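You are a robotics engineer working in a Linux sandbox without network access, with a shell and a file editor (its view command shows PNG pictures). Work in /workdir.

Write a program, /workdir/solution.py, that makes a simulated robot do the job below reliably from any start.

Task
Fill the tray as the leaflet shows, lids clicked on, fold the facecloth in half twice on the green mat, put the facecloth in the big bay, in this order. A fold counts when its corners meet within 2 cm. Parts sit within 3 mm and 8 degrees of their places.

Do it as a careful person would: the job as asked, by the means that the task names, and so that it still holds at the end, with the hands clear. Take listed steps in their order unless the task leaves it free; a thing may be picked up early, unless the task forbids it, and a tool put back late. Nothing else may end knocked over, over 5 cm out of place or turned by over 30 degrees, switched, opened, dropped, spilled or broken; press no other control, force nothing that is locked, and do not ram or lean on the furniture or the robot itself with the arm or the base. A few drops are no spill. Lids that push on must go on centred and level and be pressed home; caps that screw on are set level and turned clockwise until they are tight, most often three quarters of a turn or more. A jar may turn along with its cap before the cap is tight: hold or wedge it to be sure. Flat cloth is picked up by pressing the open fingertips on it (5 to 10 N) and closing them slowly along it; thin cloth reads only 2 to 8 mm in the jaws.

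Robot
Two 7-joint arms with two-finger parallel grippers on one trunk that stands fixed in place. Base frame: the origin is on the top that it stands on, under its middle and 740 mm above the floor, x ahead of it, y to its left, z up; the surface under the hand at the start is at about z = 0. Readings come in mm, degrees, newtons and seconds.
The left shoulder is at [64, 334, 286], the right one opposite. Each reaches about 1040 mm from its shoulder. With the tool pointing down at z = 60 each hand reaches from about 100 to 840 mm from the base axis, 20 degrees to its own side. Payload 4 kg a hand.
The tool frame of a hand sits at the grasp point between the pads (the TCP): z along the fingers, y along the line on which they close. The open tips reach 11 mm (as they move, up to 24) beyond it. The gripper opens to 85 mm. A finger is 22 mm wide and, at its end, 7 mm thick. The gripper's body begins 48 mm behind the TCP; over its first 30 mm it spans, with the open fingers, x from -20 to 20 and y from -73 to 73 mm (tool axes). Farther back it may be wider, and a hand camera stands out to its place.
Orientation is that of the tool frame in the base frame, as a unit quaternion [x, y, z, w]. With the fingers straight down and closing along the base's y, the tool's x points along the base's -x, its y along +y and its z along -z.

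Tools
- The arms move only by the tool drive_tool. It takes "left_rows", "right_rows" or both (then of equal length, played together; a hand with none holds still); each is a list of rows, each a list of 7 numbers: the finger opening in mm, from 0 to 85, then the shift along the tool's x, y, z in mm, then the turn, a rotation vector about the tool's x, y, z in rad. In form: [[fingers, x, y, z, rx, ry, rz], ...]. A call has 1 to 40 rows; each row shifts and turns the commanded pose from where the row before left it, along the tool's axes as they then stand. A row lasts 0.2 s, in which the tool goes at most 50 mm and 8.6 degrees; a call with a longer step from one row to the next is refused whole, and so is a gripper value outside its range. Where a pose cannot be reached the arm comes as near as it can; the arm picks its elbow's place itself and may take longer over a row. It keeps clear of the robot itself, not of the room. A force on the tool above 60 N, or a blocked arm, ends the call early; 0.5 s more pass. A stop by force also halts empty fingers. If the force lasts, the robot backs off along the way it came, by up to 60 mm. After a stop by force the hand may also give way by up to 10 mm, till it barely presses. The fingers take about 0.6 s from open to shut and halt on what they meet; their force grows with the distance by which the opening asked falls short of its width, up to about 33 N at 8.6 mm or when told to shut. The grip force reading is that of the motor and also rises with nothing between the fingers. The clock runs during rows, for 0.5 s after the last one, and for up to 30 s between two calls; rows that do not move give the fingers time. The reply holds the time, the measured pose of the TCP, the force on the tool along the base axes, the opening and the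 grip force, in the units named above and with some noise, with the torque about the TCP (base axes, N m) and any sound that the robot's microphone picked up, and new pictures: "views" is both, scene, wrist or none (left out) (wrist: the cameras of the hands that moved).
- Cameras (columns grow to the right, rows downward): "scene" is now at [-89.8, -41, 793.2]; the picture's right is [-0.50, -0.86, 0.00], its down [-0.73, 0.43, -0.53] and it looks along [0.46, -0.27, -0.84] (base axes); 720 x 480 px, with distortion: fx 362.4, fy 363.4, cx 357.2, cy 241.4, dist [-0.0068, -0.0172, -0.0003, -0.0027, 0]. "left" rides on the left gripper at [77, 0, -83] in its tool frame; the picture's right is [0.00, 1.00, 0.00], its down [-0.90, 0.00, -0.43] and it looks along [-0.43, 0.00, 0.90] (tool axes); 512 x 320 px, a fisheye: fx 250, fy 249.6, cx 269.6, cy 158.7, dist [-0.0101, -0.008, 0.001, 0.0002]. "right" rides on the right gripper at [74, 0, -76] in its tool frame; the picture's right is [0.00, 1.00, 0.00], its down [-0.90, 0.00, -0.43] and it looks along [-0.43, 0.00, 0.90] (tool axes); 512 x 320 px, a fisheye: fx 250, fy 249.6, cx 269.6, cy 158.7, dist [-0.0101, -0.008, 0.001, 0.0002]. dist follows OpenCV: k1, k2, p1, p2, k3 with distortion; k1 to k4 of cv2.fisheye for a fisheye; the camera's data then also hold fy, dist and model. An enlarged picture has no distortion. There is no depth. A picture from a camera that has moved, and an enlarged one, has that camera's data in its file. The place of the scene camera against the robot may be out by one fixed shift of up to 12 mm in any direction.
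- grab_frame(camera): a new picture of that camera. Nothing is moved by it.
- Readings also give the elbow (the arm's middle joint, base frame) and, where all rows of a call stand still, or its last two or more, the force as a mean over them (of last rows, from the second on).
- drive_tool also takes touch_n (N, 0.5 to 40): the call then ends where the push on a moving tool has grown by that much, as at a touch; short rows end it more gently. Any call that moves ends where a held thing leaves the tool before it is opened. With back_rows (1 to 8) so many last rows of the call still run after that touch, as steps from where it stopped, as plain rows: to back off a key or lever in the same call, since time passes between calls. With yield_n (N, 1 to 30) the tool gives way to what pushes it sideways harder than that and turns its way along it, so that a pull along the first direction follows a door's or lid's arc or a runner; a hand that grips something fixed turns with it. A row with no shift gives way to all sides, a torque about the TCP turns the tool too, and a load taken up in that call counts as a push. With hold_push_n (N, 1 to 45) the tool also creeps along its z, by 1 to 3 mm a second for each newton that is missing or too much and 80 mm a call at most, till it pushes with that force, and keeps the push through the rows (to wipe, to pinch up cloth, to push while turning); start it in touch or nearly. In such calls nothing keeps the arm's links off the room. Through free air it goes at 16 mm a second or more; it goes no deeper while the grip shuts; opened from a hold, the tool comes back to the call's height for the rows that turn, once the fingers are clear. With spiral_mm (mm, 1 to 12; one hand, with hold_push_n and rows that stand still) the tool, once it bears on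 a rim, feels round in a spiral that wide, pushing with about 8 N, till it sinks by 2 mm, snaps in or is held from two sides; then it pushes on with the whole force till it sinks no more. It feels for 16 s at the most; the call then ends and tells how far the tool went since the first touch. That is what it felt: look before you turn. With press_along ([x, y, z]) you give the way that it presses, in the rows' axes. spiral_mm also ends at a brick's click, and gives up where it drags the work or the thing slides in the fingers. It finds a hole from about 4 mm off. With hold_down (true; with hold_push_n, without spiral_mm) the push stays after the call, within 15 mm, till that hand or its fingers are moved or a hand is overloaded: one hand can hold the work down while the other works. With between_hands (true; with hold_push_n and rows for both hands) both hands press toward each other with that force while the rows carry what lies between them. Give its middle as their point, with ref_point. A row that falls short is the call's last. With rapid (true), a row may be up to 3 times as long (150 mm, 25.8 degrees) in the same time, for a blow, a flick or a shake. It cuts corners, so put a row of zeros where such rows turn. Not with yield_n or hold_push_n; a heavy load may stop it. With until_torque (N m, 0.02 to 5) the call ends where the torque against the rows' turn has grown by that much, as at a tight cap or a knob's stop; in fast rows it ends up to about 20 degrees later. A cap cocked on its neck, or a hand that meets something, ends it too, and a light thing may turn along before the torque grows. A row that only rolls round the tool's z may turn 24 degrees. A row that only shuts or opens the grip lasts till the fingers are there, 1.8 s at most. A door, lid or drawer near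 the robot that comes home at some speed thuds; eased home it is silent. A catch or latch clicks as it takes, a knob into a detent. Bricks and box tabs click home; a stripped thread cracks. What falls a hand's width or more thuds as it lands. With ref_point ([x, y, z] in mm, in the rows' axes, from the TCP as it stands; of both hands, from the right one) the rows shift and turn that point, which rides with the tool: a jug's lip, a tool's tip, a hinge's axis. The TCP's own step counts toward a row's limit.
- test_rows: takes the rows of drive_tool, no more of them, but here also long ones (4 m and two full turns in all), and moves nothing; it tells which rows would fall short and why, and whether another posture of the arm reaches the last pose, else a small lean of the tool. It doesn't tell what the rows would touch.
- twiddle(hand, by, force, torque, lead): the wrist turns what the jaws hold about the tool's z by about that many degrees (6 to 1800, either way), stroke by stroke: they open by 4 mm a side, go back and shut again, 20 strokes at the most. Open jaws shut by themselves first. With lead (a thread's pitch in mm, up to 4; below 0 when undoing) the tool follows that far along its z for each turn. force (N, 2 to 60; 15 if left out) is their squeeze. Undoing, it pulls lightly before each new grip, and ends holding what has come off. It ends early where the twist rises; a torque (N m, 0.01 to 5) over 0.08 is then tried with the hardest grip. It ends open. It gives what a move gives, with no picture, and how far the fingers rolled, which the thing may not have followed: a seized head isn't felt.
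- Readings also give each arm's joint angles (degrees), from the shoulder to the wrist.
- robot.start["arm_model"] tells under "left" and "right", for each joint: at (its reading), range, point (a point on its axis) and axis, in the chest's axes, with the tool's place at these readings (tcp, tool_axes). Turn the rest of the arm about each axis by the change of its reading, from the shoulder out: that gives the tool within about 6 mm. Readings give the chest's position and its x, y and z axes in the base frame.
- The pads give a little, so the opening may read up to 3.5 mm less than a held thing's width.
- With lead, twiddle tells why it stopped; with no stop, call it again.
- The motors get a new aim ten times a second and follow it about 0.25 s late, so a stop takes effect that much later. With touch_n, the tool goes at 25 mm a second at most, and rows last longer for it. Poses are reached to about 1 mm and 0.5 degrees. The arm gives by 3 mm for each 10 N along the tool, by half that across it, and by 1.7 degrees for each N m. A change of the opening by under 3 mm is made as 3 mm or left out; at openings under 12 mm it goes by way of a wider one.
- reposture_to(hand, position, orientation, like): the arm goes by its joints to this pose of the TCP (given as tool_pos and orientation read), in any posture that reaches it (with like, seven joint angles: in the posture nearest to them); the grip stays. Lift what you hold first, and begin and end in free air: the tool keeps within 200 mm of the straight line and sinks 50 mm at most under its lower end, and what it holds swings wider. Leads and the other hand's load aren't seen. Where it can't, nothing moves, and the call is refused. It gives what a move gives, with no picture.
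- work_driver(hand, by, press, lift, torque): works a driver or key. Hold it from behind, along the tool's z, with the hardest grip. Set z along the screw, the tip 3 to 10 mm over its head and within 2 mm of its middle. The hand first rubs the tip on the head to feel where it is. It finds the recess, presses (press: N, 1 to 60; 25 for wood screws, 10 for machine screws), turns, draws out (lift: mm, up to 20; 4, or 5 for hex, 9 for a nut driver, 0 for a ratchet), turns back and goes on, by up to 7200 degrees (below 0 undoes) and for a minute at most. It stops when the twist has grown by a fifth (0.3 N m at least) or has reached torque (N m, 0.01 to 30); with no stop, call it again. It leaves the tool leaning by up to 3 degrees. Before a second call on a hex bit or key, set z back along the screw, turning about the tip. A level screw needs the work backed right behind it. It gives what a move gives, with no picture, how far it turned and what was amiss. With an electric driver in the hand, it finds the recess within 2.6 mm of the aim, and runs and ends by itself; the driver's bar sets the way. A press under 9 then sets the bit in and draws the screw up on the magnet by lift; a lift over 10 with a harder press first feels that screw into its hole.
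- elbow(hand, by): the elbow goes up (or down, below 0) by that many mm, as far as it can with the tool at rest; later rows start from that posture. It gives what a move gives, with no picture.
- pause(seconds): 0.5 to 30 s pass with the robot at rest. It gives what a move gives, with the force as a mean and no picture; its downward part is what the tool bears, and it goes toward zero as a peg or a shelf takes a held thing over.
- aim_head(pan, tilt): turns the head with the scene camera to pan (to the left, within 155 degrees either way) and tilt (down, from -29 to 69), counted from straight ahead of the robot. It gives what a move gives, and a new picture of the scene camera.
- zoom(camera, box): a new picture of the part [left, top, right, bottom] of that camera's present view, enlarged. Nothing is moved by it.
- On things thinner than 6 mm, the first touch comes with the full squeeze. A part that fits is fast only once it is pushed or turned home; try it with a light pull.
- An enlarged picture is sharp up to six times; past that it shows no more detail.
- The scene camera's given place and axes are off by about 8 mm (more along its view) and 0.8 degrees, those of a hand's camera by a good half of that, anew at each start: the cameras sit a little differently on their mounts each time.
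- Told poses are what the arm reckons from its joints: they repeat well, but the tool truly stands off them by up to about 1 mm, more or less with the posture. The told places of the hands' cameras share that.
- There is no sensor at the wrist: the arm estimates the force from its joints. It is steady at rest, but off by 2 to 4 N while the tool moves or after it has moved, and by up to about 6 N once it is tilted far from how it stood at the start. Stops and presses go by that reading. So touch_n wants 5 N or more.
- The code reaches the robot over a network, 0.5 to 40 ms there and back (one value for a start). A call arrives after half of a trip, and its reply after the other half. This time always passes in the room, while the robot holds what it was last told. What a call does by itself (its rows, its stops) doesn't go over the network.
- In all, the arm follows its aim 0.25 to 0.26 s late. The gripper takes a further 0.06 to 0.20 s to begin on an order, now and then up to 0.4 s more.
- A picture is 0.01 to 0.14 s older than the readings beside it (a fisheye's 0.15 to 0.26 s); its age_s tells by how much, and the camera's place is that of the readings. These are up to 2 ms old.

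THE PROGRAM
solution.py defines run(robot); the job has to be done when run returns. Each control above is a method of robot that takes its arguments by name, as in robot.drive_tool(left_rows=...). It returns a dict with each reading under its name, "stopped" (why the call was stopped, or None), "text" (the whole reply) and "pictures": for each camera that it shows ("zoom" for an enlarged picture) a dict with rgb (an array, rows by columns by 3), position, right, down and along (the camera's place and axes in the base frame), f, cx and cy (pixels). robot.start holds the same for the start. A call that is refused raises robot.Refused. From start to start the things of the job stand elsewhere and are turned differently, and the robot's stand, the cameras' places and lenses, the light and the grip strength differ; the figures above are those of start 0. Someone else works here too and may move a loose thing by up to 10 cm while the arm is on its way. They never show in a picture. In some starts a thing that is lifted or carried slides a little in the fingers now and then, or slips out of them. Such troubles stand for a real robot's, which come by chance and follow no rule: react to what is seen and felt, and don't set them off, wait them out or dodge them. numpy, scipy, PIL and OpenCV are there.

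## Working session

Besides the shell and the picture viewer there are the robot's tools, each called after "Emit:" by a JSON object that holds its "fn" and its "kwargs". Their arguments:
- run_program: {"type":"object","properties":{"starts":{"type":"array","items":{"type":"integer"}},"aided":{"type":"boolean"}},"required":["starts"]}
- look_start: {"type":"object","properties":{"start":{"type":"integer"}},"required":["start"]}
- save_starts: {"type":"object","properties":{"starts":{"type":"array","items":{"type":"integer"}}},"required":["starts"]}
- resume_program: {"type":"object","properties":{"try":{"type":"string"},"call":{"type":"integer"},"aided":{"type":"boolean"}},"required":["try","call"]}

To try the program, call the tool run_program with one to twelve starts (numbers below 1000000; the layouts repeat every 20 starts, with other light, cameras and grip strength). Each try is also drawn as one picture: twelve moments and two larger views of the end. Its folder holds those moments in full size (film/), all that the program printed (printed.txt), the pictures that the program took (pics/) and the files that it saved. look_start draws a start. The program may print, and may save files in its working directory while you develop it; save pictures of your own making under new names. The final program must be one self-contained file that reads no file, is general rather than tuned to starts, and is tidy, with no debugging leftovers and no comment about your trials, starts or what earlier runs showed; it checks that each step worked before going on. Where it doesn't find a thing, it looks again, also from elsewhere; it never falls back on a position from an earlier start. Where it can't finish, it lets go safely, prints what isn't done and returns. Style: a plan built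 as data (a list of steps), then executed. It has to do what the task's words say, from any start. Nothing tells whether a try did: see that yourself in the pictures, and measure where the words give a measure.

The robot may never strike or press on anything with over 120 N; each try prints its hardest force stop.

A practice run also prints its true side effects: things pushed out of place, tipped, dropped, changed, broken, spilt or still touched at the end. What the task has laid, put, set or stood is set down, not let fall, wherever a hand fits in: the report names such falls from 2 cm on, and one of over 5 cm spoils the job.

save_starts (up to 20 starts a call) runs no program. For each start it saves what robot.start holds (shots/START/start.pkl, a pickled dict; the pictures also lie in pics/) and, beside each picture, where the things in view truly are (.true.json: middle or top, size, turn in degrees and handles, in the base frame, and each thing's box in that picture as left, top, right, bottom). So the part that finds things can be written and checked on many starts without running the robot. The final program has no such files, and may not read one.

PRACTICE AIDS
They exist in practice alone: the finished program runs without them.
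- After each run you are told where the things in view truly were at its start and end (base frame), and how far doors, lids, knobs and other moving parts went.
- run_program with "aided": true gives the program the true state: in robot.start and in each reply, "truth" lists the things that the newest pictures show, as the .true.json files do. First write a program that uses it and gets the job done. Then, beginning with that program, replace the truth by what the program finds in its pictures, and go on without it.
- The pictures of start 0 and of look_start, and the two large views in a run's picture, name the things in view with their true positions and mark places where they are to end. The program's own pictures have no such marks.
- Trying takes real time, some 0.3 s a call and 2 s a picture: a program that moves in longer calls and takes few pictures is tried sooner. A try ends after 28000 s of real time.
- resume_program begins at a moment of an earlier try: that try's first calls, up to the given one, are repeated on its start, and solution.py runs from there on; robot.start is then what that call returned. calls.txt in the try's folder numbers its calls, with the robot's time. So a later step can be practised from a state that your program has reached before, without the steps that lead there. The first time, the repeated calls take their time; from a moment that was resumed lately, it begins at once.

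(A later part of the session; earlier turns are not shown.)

```bash
cd /workdir && cat src/c_shapes.py src/d_fit.py
```

```text
# ---------------------------------------------------------------- shapes

class Solid:
    """A convex body between two polygons with equally many corners."""

    def __init__(self, lower, upper, paint=None):
        n = len(lower)
        self.corners, self.paint = np.vstack([lower, upper]), paint
        i, j = np.arange(n), (np.arange(n) + 1) % n
        sides = unit(np.cross(upper[j] - lower[i], upper[i] - lower[j]))
        self.normals = np.vstack([sides, -UP, UP])
        self.offsets = (self.corners @ self.normals.T).max(0)
        self.edges = np.vstack([np.c_[i, j], np.c_[i, j] + n, np.c_[j, j + n]])
        self.faces = np.vstack([np.c_[i, [n] * n], np.c_[i, [n + 1] * n], np.c_[i, j]])
        self.sharp = np.arange(3 * n) < (3 * n if n == 4 else 2 * n)
        self.crisp = np.ones(3 * n, bool)

    def smooth(self, lower=True, upper=True):
        """Marks rims that only show where they are part of the outline."""
        n = len(self.corners) // 2
        self.sharp[:n], self.sharp[n:2 * n] = not lower, not upper
        return self

    def only(self, lower=False, upper=False, sides=False):
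        """Keeps the edges that are crisp enough in pictures to measure by."""
        self.crisp = np.repeat([lower, upper, sides], len(self.corners) // 2)
        return self

    def showing(self, eye):
        front = (self.normals @ eye > self.offsets)[self.faces]
        return self.crisp & np.where(self.sharp, front.any(1), front[:, 0] != front[:, 1])

    def distance(self, points):
        return (points @ self.normals.T - self.offsets).max(-1)

    def entry(self, points, eye, skin=0.0):
        """At which share of the way from the eye to each point the line enters the body, if it does."""
        near = eye @ self.normals.T - self.offsets + skin
        slope = (points - eye) @ self.normals.T
        cut = -near / np.where(np.abs(slope) < 1e-9, 1e-9, slope)
        enters = np.where(slope <= -1e-9, cut, 0).max(-1)
        return np.where(enters < np.where(slope <= -1e-9, 9, cut).min(-1), enters, np.inf)


def rectangle(x0, x1, y0, y1, z):
    return np.array([[x0, y0, z], [x1, y0, z], [x1, y1, z], [x0, y1, z]], float)


def oval(a, b, z, x=0.0, y=0.0):
    angles = np.linspace(0, 2 * np.pi, 32, endpoint=False)
    return np.column_stack([x + a * np.cos(angles), y + b * np.sin(angles), np.full(32, float(z))])


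def rounded(length, width, radius, z):
    angles = np.radians([quarter + a for quarter in (0, 90, 180, 270) for a in (1, 30, 60, 89)])
    arc = np.column_stack([np.cos(angles), np.sin(angles)])
    return np.c_[np.sign(arc) * [length / 2 - radius, width / 2 - radius] + arc * radius, np.full(16, float(z))]


def block(length, width, z0, z1, x=0.0, y=0.0, paint=None):
    span = x - length / 2, x + length / 2, y - width / 2, y + width / 2
    return Solid(rectangle(*span, z0), rectangle(*span, z1), paint)


def drum(radius, z0, z1, top=None, x=0.0, y=0.0, paint=None):
    top = top or radius
    return Solid(oval(radius, radius, z0, x, y), oval(top, top, z1, x, y), paint)


def ring(outer, inner, z0, z1, x=0.0, y=0.0, paint=None):
    return [drum(outer, z0, z1, None, x, y, paint), drum(inner, z1 - 0.01, z1, None, x, y)]


def fence(length, width, wall, z0, z1, x=0.0, y=0.0, paint=None):
    """Four walls with these outer measures."""
    return ([block(wall, width, z0, z1, x + s * (length - wall) / 2, y, paint) for s in (-1, 1)]
            + [block(length - 2 * wall, wall, z0, z1, x, y + s * (width - wall) / 2, paint) for s in (-1, 1)])


def tops(solids):
    return [s.only(upper=True) for s in solids]


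def inner_tops(solids):
    for s in tops(solids):
        s.crisp &= s.normals[s.faces[:, 0]] @ s.corners.mean(0) < -1
    return solids


class Shape:
    def __init__(self, *solids):
        self.solids = solids
        self.corners = np.vstack([s.corners for s in solids])
        firsts = np.cumsum([0] + [len(s.corners) for s in solids])
        self.edges = np.vstack([s.edges + first for s, first in zip(solids, firsts)])
        self.size = np.ptp(self.corners, axis=0)
        self.middle = self.corners.min(0) + self.size / 2
        self.radius = float(np.linalg.norm(self.corners - self.middle, axis=1).max())
        self.cloud = self.along(self.edges, 3.0)[0]

    def crust(self):
        """Points all over the surface."""
        spans = zip(self.corners.min(0), self.corners.max(0), (self.size // 9 + 2).astype(int))
        points = np.stack(np.meshgrid(*(np.linspace(*span) for span in spans)), -1).reshape(-1, 3)
        return np.vstack([self.cloud[::2], points[np.abs(self.distance(points) + 3) < 4]])

    def spread(self, edges, spacing):
        """Evenly spaced spots on these edges: each spot's edge and its share of the way along it."""
        lengths = np.linalg.norm(self.corners[edges[:, 1]] - self.corners[edges[:, 0]], axis=1)
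        ends = np.cumsum(lengths)
        marks = np.arange(spacing / 2, lengths.sum(), spacing)
        which = np.minimum(np.searchsorted(ends, marks), len(edges) - 1)
        return edges[which], 1 - (ends[which] - marks) / lengths[which]

    def along(self, edges, spacing):
        edges, share = self.spread(edges, spacing)
        a, b = self.corners[edges[:, 0]], self.corners[edges[:, 1]]
        return a + (b - a) * share[:, None], unit(b - a)

    def hides(self, points, eye, skin=0.15):
        return np.min([s.entry(points, eye, skin) for s in self.solids], 0) < 1

    def distance(self, points):
        return np.min([s.distance(points) for s in self.solids], 0)

    def outline(self, eye, spacing):
        """Points and directions of the edges that can be seen from this eye."""
        showing = np.concatenate([s.showing(eye) for s in self.solids])
        points, directions = self.along(self.edges[showing], spacing)
        seen = ~self.hides(points, eye)
        return points[seen], directions[seen]

    def patches(self, eye, count=22):
        """Points that this eye sees with their paints, and points just beside the outline."""
        first, second = np.linalg.svd((self.middle - eye)[None])[2][1:]
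        steps = np.linspace(-1.15, 1.15, count) * self.radius
        grid = (self.middle + steps[:, None, None] * first + steps[:, None] * second).reshape(-1, 3)
        entries = np.array([s.entry(grid, eye) for s in self.solids])
        hit = np.isfinite(entries.min(0))
        beside = ndimage.binary_dilation(hit.reshape(count, count), np.ones((3, 3))).ravel() & ~hit
        paints = np.array([s.paint or "" for s in self.solids])[entries.argmin(0)]
        return eye + (grid - eye)[hit] * entries.min(0)[hit, None], paints[hit], grid[beside]


@functools.cache
def gripper_shape(opening):
    """The gripper with its fingers, in the tool frame."""
    tip, side = tip_reach(opening), opening / 2
    solids = [block(40, 120 + opening * 0.2, -94, -64), block(40, 60, -64, -48)]
    for s in (-1, 1):
        def span(half, near, far, z):
            return rectangle(-half, half, *sorted((s * near, s * far)), z)
        solids += [block(22, 7, tip - 38, tip, y=s * (side + 3.5)),
                   Solid(span(14, side, side + 27, tip - 38), span(8, side + 6, side + 13, tip - 5)),
                   Solid(span(22, 2 + side * 0.5, 58 + side * 0.38, -66), span(15, side, side + 29, tip - 37))]
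    return Shape(*solids)


def wrist_shape(lens):
    """All of the hand behind the gripper's linkage, with its camera at `lens`."""
    return Shape(drum(38, -145, -94), drum(46, -310, -145), block(24, 34, -118, -77, x=-43),
                 block(44, 92, -160, -133, x=57), block(36, 28, lens[2] - 30, lens[2] + 7, x=lens[0] + 4),
                 block(40, 12, -122, lens[2] - 14, x=55))


def soap_shape():
    levels = [rounded(67 - 2 * inset, 39 - 2 * inset, 4.6 - inset, z)
              for inset, z in ((3.2, 0), (1.1, 1.5), (0, 4), (0, 19.3), (1.1, 21.8), (3.2, 23.3))]
    return Shape(*(Solid(lower, upper, "cream").smooth() for lower, upper in zip(levels, levels[1:])))


def leaflet_shape():
    """A board that leans back, with the frames of its panels."""
    def on_board(x0, x1, low, high):
        (y0, z0), (y1, z1) = (np.array([-96.0, 12.0]) + np.array([0.53, 0.848]) * share for share in (low, high))
        return Solid(rectangle(x0, x1, y0, y0 + 0.1, z0), rectangle(x0, x1, y1, y1 + 0.1, z1), "paper")
    panels = [on_board(x - 49, x + 49, low, low + 80) for x in (-150, -50, 50, 150) for low in (11, 93, 175)]
    stand = Solid(rectangle(-209, 209, -102, 96, 0), rectangle(-209, 209, 62, 66, 264)).only()
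    return Shape(on_board(-210, 210, 0, 297), *panels, stand)


def gap_between(first, first_pose, second, second_pose, limit=25.0):
    """The room between two shapes, counted up to `limit`; below 0 where they overlap."""
    if norm(first_pose @ first.middle - second_pose @ second.middle) < first.radius + second.radius + limit:
        for shape, other, place in ((first, second, first_pose.inverse @ second_pose),
                                    (second, first, second_pose.inverse @ first_pose)):
            points = place @ other.cloud
            near = points[np.all(np.abs(points - shape.middle) < shape.size / 2 + max(limit, 0), 1)]
            limit = float(shape.distance(near).min(initial=limit))
    return limit


# ---------------------------------------------------------------- the things of the job

@dataclass(frozen=True, eq=False)
class Grip:
    """Fingertips at `tips` in the thing's frame, closing along the heading `across` on this width."""
    tips: tuple
    across: float
    width: float

    def pose(self, pitch=0.0, flipped=False):
        facing = self.across + (90 if flipped else -90)
        axes = hand_axes(facing, pitch, facing)
        tips = np.array(self.tips) + UP * 8 * abs(np.sin(np.radians(pitch)))
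        return Pose(tips - axes[:, 2] * tip_reach(self.width), axes)


@dataclass(frozen=True, eq=False)
class Thing:
    """`period` is the turn in degrees after which it looks the same; 0 for what is round."""
    name: str
    paint: str
    period: int
    shape: Shape
    grips: tuple = ()

    def alike(self, pose):
        """All the poses that cannot be told from this one."""
        return [pose @ standing(0, 0, 0, yaw) for yaw in range(0, 360, self.period or 15)]


RINGS = tops([*ring(14.5, 11.5, 8, 34, 72, -66, "wood"), *ring(13, 11, 8, 20, 30, -100, "wood"),
              *ring(18, 15.6, 8, 22, 72, -132, "wood")])
TRAY = Thing("tray", "wood", 360, Shape(*RINGS, block(210, 330, 0, 8, paint="wood").only(), *tops([
    *fence(210, 330, 6, 8, 28, paint="wood"), block(198, 6, 8, 28, y=-36, paint="wood"),
    block(94, 66, 8, 15, -48, -120, "wood"), block(100, 14, 8, 20, -44, -57, "wood")])))
BIG_BAY = standing(0, 63, 8)
MAT = Thing("green mat", "mat", 180, Shape(block(380, 360, -0.1, 0, paint="mat").only(upper=True)))
MAST = Thing("robot's mast", "", 360, Shape(drum(52, 0, 60), block(170, 84, 60, 140, -8), block(50, 44, 140, 900, -60)))
ARM_FOOT = Thing("right arm's foot", "", 360, Shape(drum(50, 0, 200), drum(62, 200, 345), block(40, 60, 0, 105, -45)))
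LEAFLET = Thing("wash set leaflet", "paper", 360, leaflet_shape())
HOLDER = Thing("brush holder", "brown", 360, Shape(
    block(43.6, 169.4, 0, 8, paint="brown"), block(18, 107, 8, 20, y=27, paint="brown").only(upper=True),
    drum(17, 8, 30, y=-62, paint="brown").only(upper=True, sides=True)))
CASE = Thing("soap case", "teal", 180, Shape(
    block(84.7, 56.7, 0, 10, paint="teal"), *tops(fence(78.3, 50.3, 2, 10, 19, paint="teal")),
    *inner_tops(fence(74.3, 46.3, 1.2, 10, 17.8, paint="teal"))),
    (Grip((0, 23.5, 11.5), 90, 3.2), Grip((37.5, 0, 11.5), 0, 3.2)))
SOAP = Thing("soap bar", "cream", 180, soap_shape(), (Grip((0, 0, 11), 90, 39), Grip((0, 0, 11), 0, 67)))
LID = Thing("soap case lid", "teal", 180, Shape(block(84.6, 56.6, 0, 21.8, paint="teal")),
            (Grip((0, 0, 11), 90, 56.6),))
COMB = Thing("pocket comb", "horn", 180, Shape(block(89.5, 3.6, 0, 34, paint="horn")), (Grip((0, 0, 17), 90, 3.6),))
BRUSH = Thing("toothbrush", "blue", 360, Shape(
    drum(9, 0, 57, paint="blue").smooth(False), drum(11.4, 57, 60, paint="blue"),
    drum(10.3, 60, 64, paint="blue").smooth(), drum(10.3, 64, 77, 2.7, paint="blue").smooth(),
    drum(2.7, 77, 97, paint="blue").smooth(), block(9, 3.8, 97, 119, y=1.4, paint="blue"),
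    block(8.3, 6, 99.6, 117, y=-3.5, paint="white")), (Grip((0, 0, 90), 0, 9),))
BRUSH_CAP = Thing("toothbrush cap", "sky", 0, Shape(drum(11.95, 0, 63.7, paint="sky")), (Grip((0, 0, 36), 0, 24),))
TUBE = Thing("toothpaste tube", "red", 180, Shape(drum(12.7, 0, 20, paint="red"), *(
    Solid(*(oval(13 + (z - 20) * 0.092, 13 - (z - 20) * 0.176, z) for z in span), paint).smooth(True, span[1] < 90)
    for span, paint in (((20, 34), "white"), ((34, 47), "red"), ((47, 90), "white")))), (Grip((0, 0, 55), 90, 14),))
BALM = Thing("balm stick", "orange", 0, Shape(
    drum(8.45, 0, 33.3, paint="orange"), drum(6.4, 33.3, 46, paint="white"), drum(5.2, 46, 49.3),
    drum(5.2, 49.3, 52, 3)), (Grip((0, 0, 18), 0, 17),))
BALM_CAP = Thing("balm cap", "orange", 0, Shape(drum(8.9, 0, 21.4, paint="orange")), (Grip((0, 0, 5), 0, 18),))


# ---------------------------------------------------------------- fitting shapes to pictures

@per_view
def gradients(view):
    logs = np.log(cv2.GaussianBlur(view.rgb.astype(np.float32), (0, 0), 1.2) + 30)
    grey = logs.mean(2, keepdims=True)
    image = 0.6 * grey + 1.5 * (logs - grey)
    return [cv2.Sobel(image, cv2.CV_32F, *order, scale=1 / 8) for order in ((1, 0), (0, 1))]


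def edge_evidence(over, beside):
    """From 0 to 1, given how steeply the picture changes across a line and along it."""
    strength = np.maximum(over - 1.2 * beside - 0.003, 0)
    return strength / (strength + 0.02)


@per_view
def edge_maps(view, blur):
    """For eight directions of an edge, the evidence for one within about `blur` pixels."""
    gx, gy = gradients(view)
    steep = [np.linalg.norm(gx * float(np.cos(a)) + gy * float(np.sin(a)), axis=-1) for a in np.arange(8) * np.pi / 8]
    widened = (cv2.dilate(edge_evidence(steep[k - 4], steep[k]), disc(blur // 2)) for k in range(8))
    return np.array([cv2.GaussianBlur(image, (0, 0), blur / 2) for image in widened], np.float16)


def silhouette(view, shape, pose, grow=0):
    mask = np.zeros(view.rgb.shape[:2], np.uint8)
    for solid in shape.solids:
        corners = pose @ solid.corners
        corners = corners[(corners - view.eye) @ view.axes[:, 2] > 3]
        if len(corners) > 2:
            cv2.fillConvexPoly(mask, cv2.convexHull(np.clip(view.project(corners), -2e4, 2e4).astype(np.int32)), 1)
    return cv2.dilate(mask, np.ones((2 * grow + 1,) * 2)) > 0


@per_view
def open_pixels(view):
    """Where the camera's own fingers are not in the way."""
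    clear = ~silhouette(view, gripper_shape(round(view.opening)), view.tool, 3)
    clear[[0, -1]] = clear[:, [0, -1]] = False
    return clear


def tally(view, maps, points, layers=0):
    """For each row of points, the mean of the maps where the view shows them and the share that it shows."""
    pixels = np.clip(view.project(points) + 0.5, 0, np.array(view.rgb.shape[1::-1]) - 1).astype(int)
    seen = open_pixels(view)[pixels[..., 1], pixels[..., 0]]
    return np.array([(maps[layers, pixels[..., 1], pixels[..., 0]] * seen).mean(-1, float), seen.mean(-1)])


def unscreened(view, points, screens):
    seen = np.ones(len(points), bool)
    for shape, pose in (*screens, *view.other_hand):
        seen &= ~shape.hides(pose.inverse @ points, pose.inverse @ view.eye, skin=0.3)
    seen[0] = True
    return seen


def match(views, thing, pose, slides=np.zeros((1, 3)), tolerance=0.8, screens=()):
    """From 0 to 1, how well edges and colours show the thing at this pose, for each of the slides."""
    shape, totals = thing.shape, np.zeros((3, 2, len(slides)))
    for view in views:
        middle = pose @ shape.middle
        if not view.frames(view.project(middle + slides), -100).any():
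            continue
        eye = pose.inverse @ (view.eye - slides.mean(0))
        points, directions = shape.outline(eye, max(shape.radius / 25, tolerance * 2))
        along = view.project(pose @ (points + directions)) - view.project(pose @ points)
        bins = np.rint(np.arctan2(along[:, 1], along[:, 0]) * 8 / np.pi).astype(int) % 8
        blur = int(np.clip(1.5 ** round(np.log(tolerance * view.f / norm(middle - view.eye)) / np.log(1.5)), 2, 25))
        seen = unscreened(view, pose @ points, screens)
        totals[0] += tally(view, edge_maps(view, blur), pose @ points[seen] + slides[:, None], bins[seen])
        inside, paints, beside = shape.patches(eye, 15 if len(slides) > 1 else 31)
        seen = unscreened(view, pose @ inside, screens)
        for paint in set(paints[seen]):
            chosen = seen & (paints == paint)
            totals[1] += (tally(view, paint_map(view, paint)[None], pose @ inside[chosen] + slides[:, None])
                          * chosen.sum() / seen.sum())
        totals[2] += tally(view, paint_map(view, thing.paint)[None], pose @ beside + slides[:, None])
    edges, colour, spill = totals[:, 0] / (totals[:, 1] + 0.1)
    return np.sqrt(edges * colour * (1 - 0.6 * spill))


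@functools.cache
def grid(reach, step):
    steps = np.arange(-(reach // step), reach // step + 1) * step
    return np.array([(x, y, 0.0) for x in steps for y in steps])


def search_step(thing):
    return float(np.clip(thing.shape.radius / 13, 2.5, 9))


def turned_ways(thing, rest, first, last):
    """A way to rest, turned from one heading to another in steps fine enough for a search."""
    step = np.degrees(1.8 * search_step(thing) / thing.shape.radius)
    return [standing(0, 0, 0, yaw) @ rest for yaw in np.arange(first, last + 0.1, step)]


def search(views, thing, middle, reach, ways):
    """Likely poses of a thing that rests in one of these ways within `reach` of a point, the best first."""
    step = search_step(thing)
    tile = min(max(60, thing.shape.radius), reach)
    marks = np.array([s.corners.mean(0) for s in thing.shape.solids if s.paint == thing.paint]) * [0.3, 0.3, 1]
    found = []
    for corner, way in itertools.product(grid(reach + 0.9 * tile, 2 * tile), ways):
        pose, slides = way.shifted(middle + corner), grid(tile, step)
        colour, seen = sum(tally(v, paint_map(v, thing.paint)[None], pose @ marks + slides[:, None]) for v in views)
        slides = slides[colour / (seen + 0.3) > 0.2]
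        if len(slides):
            scores = match(views, thing, pose, slides, step)
            found.append((scores.max(), pose.shifted(slides[scores.argmax()])))
    distinct = []
    for _, pose in sorted(found, key=lambda entry: -entry[0]):
        if all(norm(pose.at - other.at) > 4 * step or pose.angle_to(other) > 40 for other in distinct):
            distinct.append(pose)
            yield pose


class EdgeScan:
    """How strong an edge the picture shows across each of a shape's edge points, `reach` mm to either side."""

    def __init__(self, view, points, directions, reach):
        inside = view.frames(view.project(points), 4)
        self.view, self.inside, self.points = view, inside, points[inside]
        self.pixels = view.project(self.points)
        along = unit(view.project(self.points + directions[inside] * 0.1) - self.pixels)
        self.across = along[:, ::-1] * [-1, 1]
        self.scale = view.f / norm(points.mean(0) - view.eye)
        self.half = int(reach * self.scale) + 3
        self.offsets = np.arange(-self.half, self.half + 1.0)
        spots = self.pixels[:, None] + self.across[:, None] * self.offsets[:, None]
        gx, gy = (np.mean([sample(g, spots + along[:, None] * k) for k in (-2, 0, 2)], 0) for g in gradients(view))
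        over, beside = (np.linalg.norm(gx * d[:, None, :1] + gy * d[:, None, 1:], axis=-1)
                        for d in (self.across, along))
        middle, before, after = over[:, 1:-1], over[:, :-2], over[:, 2:]
        self.peaks = self.offsets[1:-1] + (after - before) / np.maximum(4 * middle - 2 * before - 2 * after, 1e-9)
        self.weights = ((middle > before) & (middle >= after)) * edge_evidence(over, beside)[:, 1:-1]

    def shift_to(self, points):
        """How many pixels these points lie across the edge from the scanned ones."""
        return np.sum((self.view.project(points) - self.pixels) * self.across, -1)

    def support(self, shifts, blur):
        """The summed evidence for edges at these shifts; the last axis runs over the points."""
        sigma = max(blur * self.scale, 1.0)
        spread = np.minimum(ndimage.gaussian_filter1d(self.weights, sigma, axis=1, mode="constant") * sigma * 2.5, 1)
        columns = np.clip(np.rint(shifts).astype(int) + self.half - 1, 0, spread.shape[1] - 1)
        return spread[np.arange(len(spread)), columns].sum(-1)

    def nearest(self, shifts, blur):
        """For each point the likeliest edge near its shift, and a weight."""
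        sigma = max(blur * self.scale, 1.2)
        likely = self.weights * np.exp(-0.5 * (np.clip(self.peaks - shifts[:, None], -999, 999) / sigma) ** 2)
        best = np.arange(len(likely)), likely.argmax(1)
        return np.where(likely[best] > 0, self.peaks[best], shifts), likely[best]


def slopes_of(function, count):
    base = function(np.zeros(count))
    return np.column_stack([(function(step) - base) / 0.02 for step in np.eye(count) * 0.02])


def solve_scans(scans, slopes, shifts, blurs, stiffness, pull=0.0):
    """The change of parameters that lays the scanned points on edges, starting from these shifts."""
    cuts = np.cumsum([len(s.points) for s in scans])[:-1]
    for blur in blurs:
        found, weights = np.hstack([s.nearest(part, blur) for s, part in zip(scans, np.split(shifts, cuts))])
        weighted = slopes.T * weights
        change = np.linalg.solve(weighted @ slopes + np.diag(stiffness), weighted @ found - stiffness * pull)
        shifts = slopes @ change
    return change, weights


def scan_shape(view, shape, pose, reach, screens=()):
    """Scans for the edges of a shape that neither the camera's own hand nor the `screens` hide."""
    points, directions = shape.outline(pose.inverse @ view.eye, max(0.6, shape.radius / 50))
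    points, directions = pose @ points, directions @ pose.axes.T
    seen = unscreened(view, points, (*screens, (gripper_shape(round(view.opening)), view.tool)))
    return EdgeScan(view, points[seen], directions[seen], reach)


def best_slide(scans, reach, ways=((1, 0, 0), (0, 1, 0))):
    """The shift along these ways, up to `reach`, that lays most scanned points on edges."""
    steps = np.linspace(-reach, reach, 25)
    slides = np.array(list(itertools.product(steps, repeat=len(ways))))
    score = sum(s.support(slides @ [s.shift_to(s.points + way) for way in ways], reach / 24) for s in scans)
    return slides[np.argmax(score * (1 - 0.03 * np.linalg.norm(slides, axis=1) / reach))] @ np.array(ways)


ON_TABLE = (20, 20, 0.01, 0.01, 0.01, 20)
LOOSE = (20, 20, 1.0, 2.0, 2.0, 20)
IN_SEAT = (1, 1, 0.1, 0.5, 0.5, 1)


def refine(views, shape, pose, reach, play=ON_TABLE, screens=(), frame=None):
    """Lays a shape's edges on the pictures'. `play` is how far it may go along and about the frame's axes."""
    frame = frame or Pose(pose @ shape.middle)
    ways = frame.axes.T[np.argsort(play[:3])[1:]]
    total = np.zeros(6)

    def moved(change):
        return frame @ Pose(change[:3], turn(np.radians(change[3:]))) @ frame.inverse @ pose

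    for span in (reach, max(reach / 2.5, 1), max(reach / 6, 0.8)):
        now = moved(total)
        scans = [s for s in (scan_shape(v, shape, now, span * 1.8, screens) for v in views) if len(s.points) > 5]
        if not scans:
            break
        slopes = slopes_of(lambda change: np.concatenate(
            [s.shift_to(moved(total + change) @ (now.inverse @ s.points)) for s in scans]), 6)
        slide = best_slide(scans, span, ways)
        start = np.concatenate([s.shift_to(s.points + slide) for s in scans])
        blurs = np.maximum(span * np.array([0.4, 0.3, 0.25, 0.2, 0.2]), 0.3)
        total += solve_scans(scans, slopes, start, blurs, 8 / np.square(play), total)[0]
    return moved(total)


def fit_mount(views, shape, pose, reaches, pose_known=False):
    """Corrects the mount of the camera that took these views of one fixed thing; returns its pose and the support."""
    mount = views[0].mount
    for reach in reaches:
        scans = [scan_shape(v, shape, pose, reach * 1.5) for v in views]

        def moved(change):
            return standing(*(pose.at[:2] + change[6:8]), pose.at[2], pose.yaw + change[8])

        def shifts_by(change):
            mount[:] += change[:6]
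            shifts = [s.shift_to(moved(change) @ (pose.inverse @ s.points)) for s in scans]
            mount[:] -= change[:6]
            return np.concatenate(shifts)

        start = np.concatenate([s.shift_to(s.points + best_slide([s], reach)) for s in scans])
        stiffness = np.array([5.0] * 3 + [500.0] * 3 + [1e9 if pose_known else 1e-3] * 3)
        change, weights = solve_scans(scans, slopes_of(shifts_by, 9), start, [max(reach / 12, 0.4)] * 4,
                                      stiffness, np.r_[mount, 0, 0, 0])
        mount += change[:6]
        pose = moved(change)
    return pose, float(weights.mean())
```

```bash
cd /workdir && cat src/e_bench.py
```

```text
# ---------------------------------------------------------------- what stands where

LOOKOUT_HEIGHT = 300.0
SEEN = 0.45
LOOSE_THINGS = (HOLDER, CASE, LID, BRUSH_CAP, TUBE, BALM, BALM_CAP, SOAP)


class Relief:
    """The height of what stands on the table, each thing widened by a margin."""
    CELL, ORIGIN, CELLS = 3.0, np.array([-400.0, -1200.0]), 600

    def __init__(self, bodies, margin):
        heights = np.zeros((self.CELLS, self.CELLS), np.float32)
        for shape, pose in bodies:
            for solid in shape.solids:
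                cells = self.cells(pose @ solid.corners)
                window = tuple(slice(max(low - 1, 0), high + 1) for low, high in zip(cells.min(0), cells.max(0)))
                ground = np.insert(np.stack(np.mgrid[window], -1) * self.CELL + self.ORIGIN, 2, 0, -1)
                entry = solid.entry(pose.inverse @ ground, pose.inverse @ at_height(pose.at, 1e5), -self.CELL / 2)
                heights[window] = np.maximum(heights[window], 1e5 * (1 - entry))
        self.heights = cv2.dilate(heights, disc(round(margin / self.CELL)))

    def cells(self, points):
        return np.clip(np.rint((points[..., :2] - self.ORIGIN) / self.CELL), 0, self.CELLS - 1).astype(int)

    def lift(self, points):
        """For each row of points, how far it must rise to be above everything."""
        cells = self.cells(points)
        return (self.heights[cells[..., 0], cells[..., 1]] - points[..., 2]).max(-1)


def plan_route(bench, hand, goal, load):
    """Poses that lead to the goal. A load goes round things rather than high over them, and keeps to the tray."""
    start, margin = hand.pose, 9 if load else 18
    relief = Relief(bench.others(MAT), margin)
    cloud = [gripper_shape(round(opening)).crust for opening in {hand.width, max(hand.fingers, hand.width)}]
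    cloud = np.vstack([*cloud, hand.wrist.crust[::2], *([load[1] @ load[0].shape.crust] if load else [])])
    shares = np.linspace(0, 1, 49)
    turns = [hand.between(start, goal)[0](share).axes for share in shares]
    vias = (start.at + goal.at) / 2 + grid(160, 80)
    if load:
        vias = np.vstack([vias[len(vias) // 2], bench.poses[TRAY] @ (grid(160, 40) * [1, 0.85, 0] + [100, -25, 0])])
    vias[:, 2] = (start.at[2] + goal.at[2]) / 2
    tracks = []
    for via in vias:
        bend = np.clip(round(48 * norm(via - start.at) / (norm(via - start.at) + norm(goal.at - via) + 1e-6)), 1, 47)
        tracks.append(np.vstack([np.linspace(start.at, via, bend, endpoint=False), np.linspace(via, goal.at, 49 - bend)]))
    tracks = np.array(tracks)
    lifts = np.transpose([relief.lift(tracks[:, k, None] + cloud @ axes.T) for k, axes in enumerate(turns)]) + margin + 2
    routes = []
    for track, lift in zip(tracks, lifts if load else np.maximum(lifts, 0)):
        steps = np.r_[0, np.linalg.norm(np.diff(track[:, :2], axis=0), axis=1) + start.angle_to(goal) / 48]
        ramps = 1.5 * np.abs(steps.cumsum() - steps.cumsum()[:, None])
        track[:, 2] = (ndimage.maximum_filter1d(track[:, 2] + lift, 3) - ramps).max(1)
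        climb = np.abs(np.diff(np.r_[start.at[2], track[:, 2], goal.at[2]])).sum()
        cost = steps.sum() + climb + 20 * max(track[:, 2].max() - max(420, start.at[2], goal.at[2]), 0)
        if load:
            beside_tray = np.any(np.abs(bench.poses[TRAY].inverse @ track)[:, :2] > [90, 150], 1)
            cost += steps @ ((track[:, 2] + (goal @ load[1]).at[2] - goal.at[2]).clip(0) * (1 + 2 * beside_tray)) / 15
        routes.append((cost, track))
    routes = [[Pose(*entry) for entry in zip(track, turns)] for _, track in sorted(routes, key=lambda r: r[0])[:25]]
    apart = min(hand.gap_to_other(start), hand.gap_to_other(goal)) - 8
    route = next((r for r in routes if all(hand.slack(hand.drawn_in(pose)) > -4 for pose in r[::4])
                  and all(hand.gap_to_other(pose) > apart for pose in r[::-4])), routes[0])
    return [hand.drawn_in(pose) for pose in thinned([start, *route, goal])[1:-1]] + [goal]


def thinned(poses, tolerance=2.0):
    """Leaves out the poses that lie on the straight way between their neighbours."""
    points = np.array([[*pose.at, 0] for pose in poses])
    points[1:, 3] = np.cumsum([a.angle_to(b) for a, b in itertools.pairwise(poses)])
    offsets, span = points - points[0], points[-1] - points[0]
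    misses = np.linalg.norm(offsets - np.clip(offsets @ unit(span), 0, norm(span))[:, None] * unit(span), axis=1)
    if misses.max() < tolerance:
        return [poses[0], poses[-1]]
    return thinned(poses[:misses.argmax() + 1]) + thinned(poses[misses.argmax():])[1:]


class Bench:
    """The robot's knowledge of the table: the pose at which each thing was last seen."""

    def __init__(self, rig):
        self.rig = rig
        self.poses = {MAST: Pose(), ARM_FOOT: Pose(at_height(rig.right.shoulder, 0))}
        self.carriers = {}
        self.open_corners = None

    def note(self, thing, pose):
        """Notes a new pose; what stands in the thing has gone along with it."""
        for rider, carrier in self.carriers.items():
            if carrier is thing:
                self.poses[rider] = pose @ self.poses[thing].inverse @ self.poses[rider]
        self.poses[thing] = pose

    def others(self, *without):
        return [(thing.shape, pose) for thing, pose in self.poses.items() if thing not in without]

    def gap(self, shape, pose, without=(), limit=25.0):
        for other in self.others(*without):
            limit = gap_between(shape, pose, *other, limit)
        return limit

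    def hand_gap(self, hand, pose, opening, without=(), limit=25.0):
        gripper = gripper_shape(round(opening))
        for shape, spare in ((gripper, 0), (hand.wrist, 2)):
            limit = min(limit + spare, (pose @ shape.corners)[:, 2].min())
            limit = self.gap(shape, pose, without, limit) - spare
        return limit

    def travel(self, hand, goal, load=None, speed=FAST, rest=2):
        """Takes the hand to a pose past whatever stands between; `load` is a held thing with its pose in the hand."""
        return hand.move(*plan_route(self, hand, goal, load), speed=speed, rest=rest)

    def look_from(self, hand, point, facing=None):
        self.travel(hand, hand.leaned(point, hand.outward(point) if facing is None else facing))
        return hand.look()

    def spot(self, views, thing, middle, reach, ways=None, needed=SEEN):
        """Searches the views for a thing and notes its pose; tells whether it was there."""
        tolerance = max(1.0, thing.shape.radius / 60)
        ways = ways or turned_ways(thing, Pose(), 0, thing.period)
        own = [thing, *(rider for rider, carrier in self.carriers.items() if carrier is thing)]
        likely = (pose for pose in search(views, thing, at_height(middle, 0), reach, ways)
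                  if thing is MAT or self.gap(thing.shape, pose.raised(2), own, 0) > -3)
        poses = [refine(views, thing.shape, pose, 4 * tolerance) for pose in itertools.islice(likely, 5)]
        scores = [match(views, thing, pose, tolerance=tolerance, screens=self.others(*own))[0] for pose in poses]
        log('spot', thing.name, *['%.2f' % s for s in scores], poses and terr(self.rig, thing, poses[np.argmax(scores)]))
        if max(scores, default=0) < needed:
            return False
        self.note(thing, poses[np.argmax(scores)])
        return True


def balance_colours(view, points):
    """Sets the camera's table tint from points of which most lie on the bare table."""
    pixels = view.project(points)
    values = sample(tints(view.rgb), pixels[view.frames(pixels)])
    for radius in (0.15, 0.08, 0.05):
        near = values[np.linalg.norm((values - view.table_tint) * [1, 1, 0.12], axis=1) < radius]
        if len(near) > 20:
            view.table_tint[:] = np.median(near, 0)
    view.memo.clear()


def calibrate(views, tray, tray_known=False):
    """Corrects the camera's mount on the tray; returns the tray's pose and how well the pictures support it."""
    mount, fits = views[0].mount, []
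    for shape, depth in itertools.product((TRAY.shape, Shape(*RINGS)), (0, -9, 9)):
        mount[:] = [0, 0, depth, 0, 0, 0]
        pose, _ = fit_mount(views, shape, tray, (24, 16, 8), tray_known)
        fits.append((*fit_mount(views, TRAY.shape, pose, (6, 4, 3, 2, 1, 1), tray_known), mount.copy()))
    pose, support, mount[:] = max(fits, key=lambda fit: fit[1])
    return pose, support


def find_tray(bench):
    """Finds the tray, and corrects the right camera's mount on its seats."""
    hand = bench.rig.right
    first = hand.outward(hand.pose.at)
    for swing in (0, 30, -30, 60, 90):
        view = bench.look_from(hand, at_height(hand.shoulder + toward(first + swing) * 430, LOOKOUT_HEIGHT + 30))
        if bench.spot([view], TRAY, view.on_level(view.middle, 0), 250):
            middle = bench.poses[TRAY].at
            view = bench.look_from(hand, middle + toward(hand.outward(middle)) * 50 + UP * (LOOKOUT_HEIGHT + 30))
            balance_colours(view, middle + grid(260, 12))
            if bench.spot([view], TRAY, middle, 150):
                break
    else:
        raise StepFailed("the tray was not found")
    for _ in range(3):
        seats, views = bench.poses[TRAY] @ [0, -100, 15], []
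        for roll, height in ((0, 170), (100, 160), (95, 110), (0, 100), (-95, 110)):
            hand.move(Pose(seats + UP * height, hand_axes(hand.outward(seats) + roll)), rest=2)
            views.append(hand.look(seats, 115))
        bench.poses[TRAY], support = calibrate(views, bench.poses[TRAY])
        log('mount', hand.mount, support, bench.poses[TRAY].at, bench.poses[TRAY].yaw, hand.table_tint * 100)
        if support > 0.5:
            return
    raise StepFailed("the tray's seats could not be measured")


def find_leaflet(bench):
    """Finds the leaflet, so that the hands keep clear of it."""
    hand, tray = bench.rig.right, bench.poses[TRAY]
    views, facing_tray = [], turned_ways(LEAFLET, Pose(), tray.yaw - 45, tray.yaw + 45)
    for gaze in (115, 70, 150, 35):
        away = tray.yaw + gaze + 180
        facing = hand.outward(tray.at) + np.clip(wrap(away - hand.outward(tray.at)), -120, 120)
        bench.travel(hand, Pose(tray @ [0, -40, LOOKOUT_HEIGHT], hand_axes(facing, 35, away)))
        views.append(hand.look())
        if len(views) > 1 and bench.spot(views, LEAFLET, tray @ [0, 330, 0], 130 * len(views), facing_tray, 0.36):
            return
    raise StepFailed("the leaflet was not found")


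def post_watcher(bench):
    """Sets the left hand where its camera sees the tray's seats from the side, and corrects that camera's mount."""
    hand, tray = bench.rig.left, bench.poses[TRAY]
    seats = tray @ [0, -100, 20]
    gaze = hand.outward(seats)
    for point in ([-270, 120, 170], [-250, 100, 200]):
        bench.travel(hand, Pose(tray @ point, hand_axes(gaze - 120, -24, gaze)), rest=3)
        views = [hand.look(tray.at, 260), hand.look(seats, 125), hand.look(tray @ [55, -100, 20], 65)]
        balance_colours(views[0], tray @ [260, 0, 0] + grid(150, 10))
        _, support = calibrate(views, tray, tray_known=True)
        log('watcher', hand.mount, support, hand.table_tint * 100, hand.reading('joint angles'))
        if support > 0.4:
            return
    raise StepFailed("the left camera could not be set on the tray")


def survey(bench, facing_change=0):
    hand, tray = bench.rig.right, bench.poses[TRAY]
    lookouts = [tray @ [x, y, LOOKOUT_HEIGHT] for x, y in ((150, 110), (330, 110), (330, -110), (150, -130))]
    return [bench.look_from(hand, point, hand.outward(point) + facing_change) for point in lookouts]


def note_holder(bench, views):
    """The holder's ring is at the end where the toothbrush stands."""
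    ways = [bench.poses[HOLDER] @ standing(0, 0, 0, yaw) for yaw in (0, 180)]
    pose = max(ways, key=lambda way: match(views, BRUSH, way @ standing(0, -62, 8), grid(6, 2), 2).max())
    pose = refine(views, HOLDER.shape, pose, 5)
    bench.poses.update({HOLDER: pose, BRUSH: pose @ standing(0, -62, 8), COMB: pose @ standing(0, 27, 8, 90)})
    bench.carriers.update({BRUSH: HOLDER, COMB: HOLDER})


def find_parts(bench):
    middle = bench.poses[TRAY] @ [250, 20, 0]
    for facing_change in (0, 70, -70):
        views = survey(bench, facing_change)
        missing = [thing for thing in LOOSE_THINGS
                   if thing not in bench.poses and not bench.spot(views, thing, middle, 270 + abs(facing_change))]
        if HOLDER in bench.poses and BRUSH not in bench.poses:
            note_holder(bench, views)
        if not missing:
            return
    raise StepFailed("not found: " + ", ".join(thing.name for thing in missing))


def find_again(bench, thing):
    """Looks for a thing that is no longer where it was seen: first around that place, then everywhere."""
    hand, last = bench.rig.right, bench.poses[thing].at
    bench.carriers.pop(thing, None)
    views = []
    for roll in (-70, 70):
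        facing = hand.outward(last) + roll
        views.append(bench.look_from(hand, at_height(last + toward(facing) * 40, LOOKOUT_HEIGHT), facing))
    ways = [way for z in (0, 8) for way in turned_ways(thing, standing(0, 0, z), 0, thing.period)]
    if not bench.spot(views, thing, last, 170, ways) and not bench.spot(views + survey(bench), thing, last, 400, ways):
        raise StepFailed(f"the {thing.name} was not found again")


def has_left(bench, view, thing):
    """Whether the view plainly shows the thing's noted place without it."""
    pose = bench.poses[thing]
    points = pose @ thing.shape.cloud[::5]
    screens = bench.others(thing, TRAY)
    shown = tally(view, open_pixels(view)[None], points[unscreened(view, points, screens), None])[1].sum() / len(points)
    return shown > 0.7 and match([view], thing, pose, grid(4, 2), 2, screens).max() < 0.3


def keep_track(bench, view):
    """Finds anew the loose things that this view shows to have been moved; tells whether there were any."""
    moved = [thing for thing in LOOSE_THINGS
             if thing in bench.poses and thing not in bench.carriers and has_left(bench, view, thing)]
    for thing in moved:
        log('  MOVED', thing.name, terr(bench.rig, thing, bench.poses[thing]))
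        find_again(bench, thing)
    return bool(moved)
```

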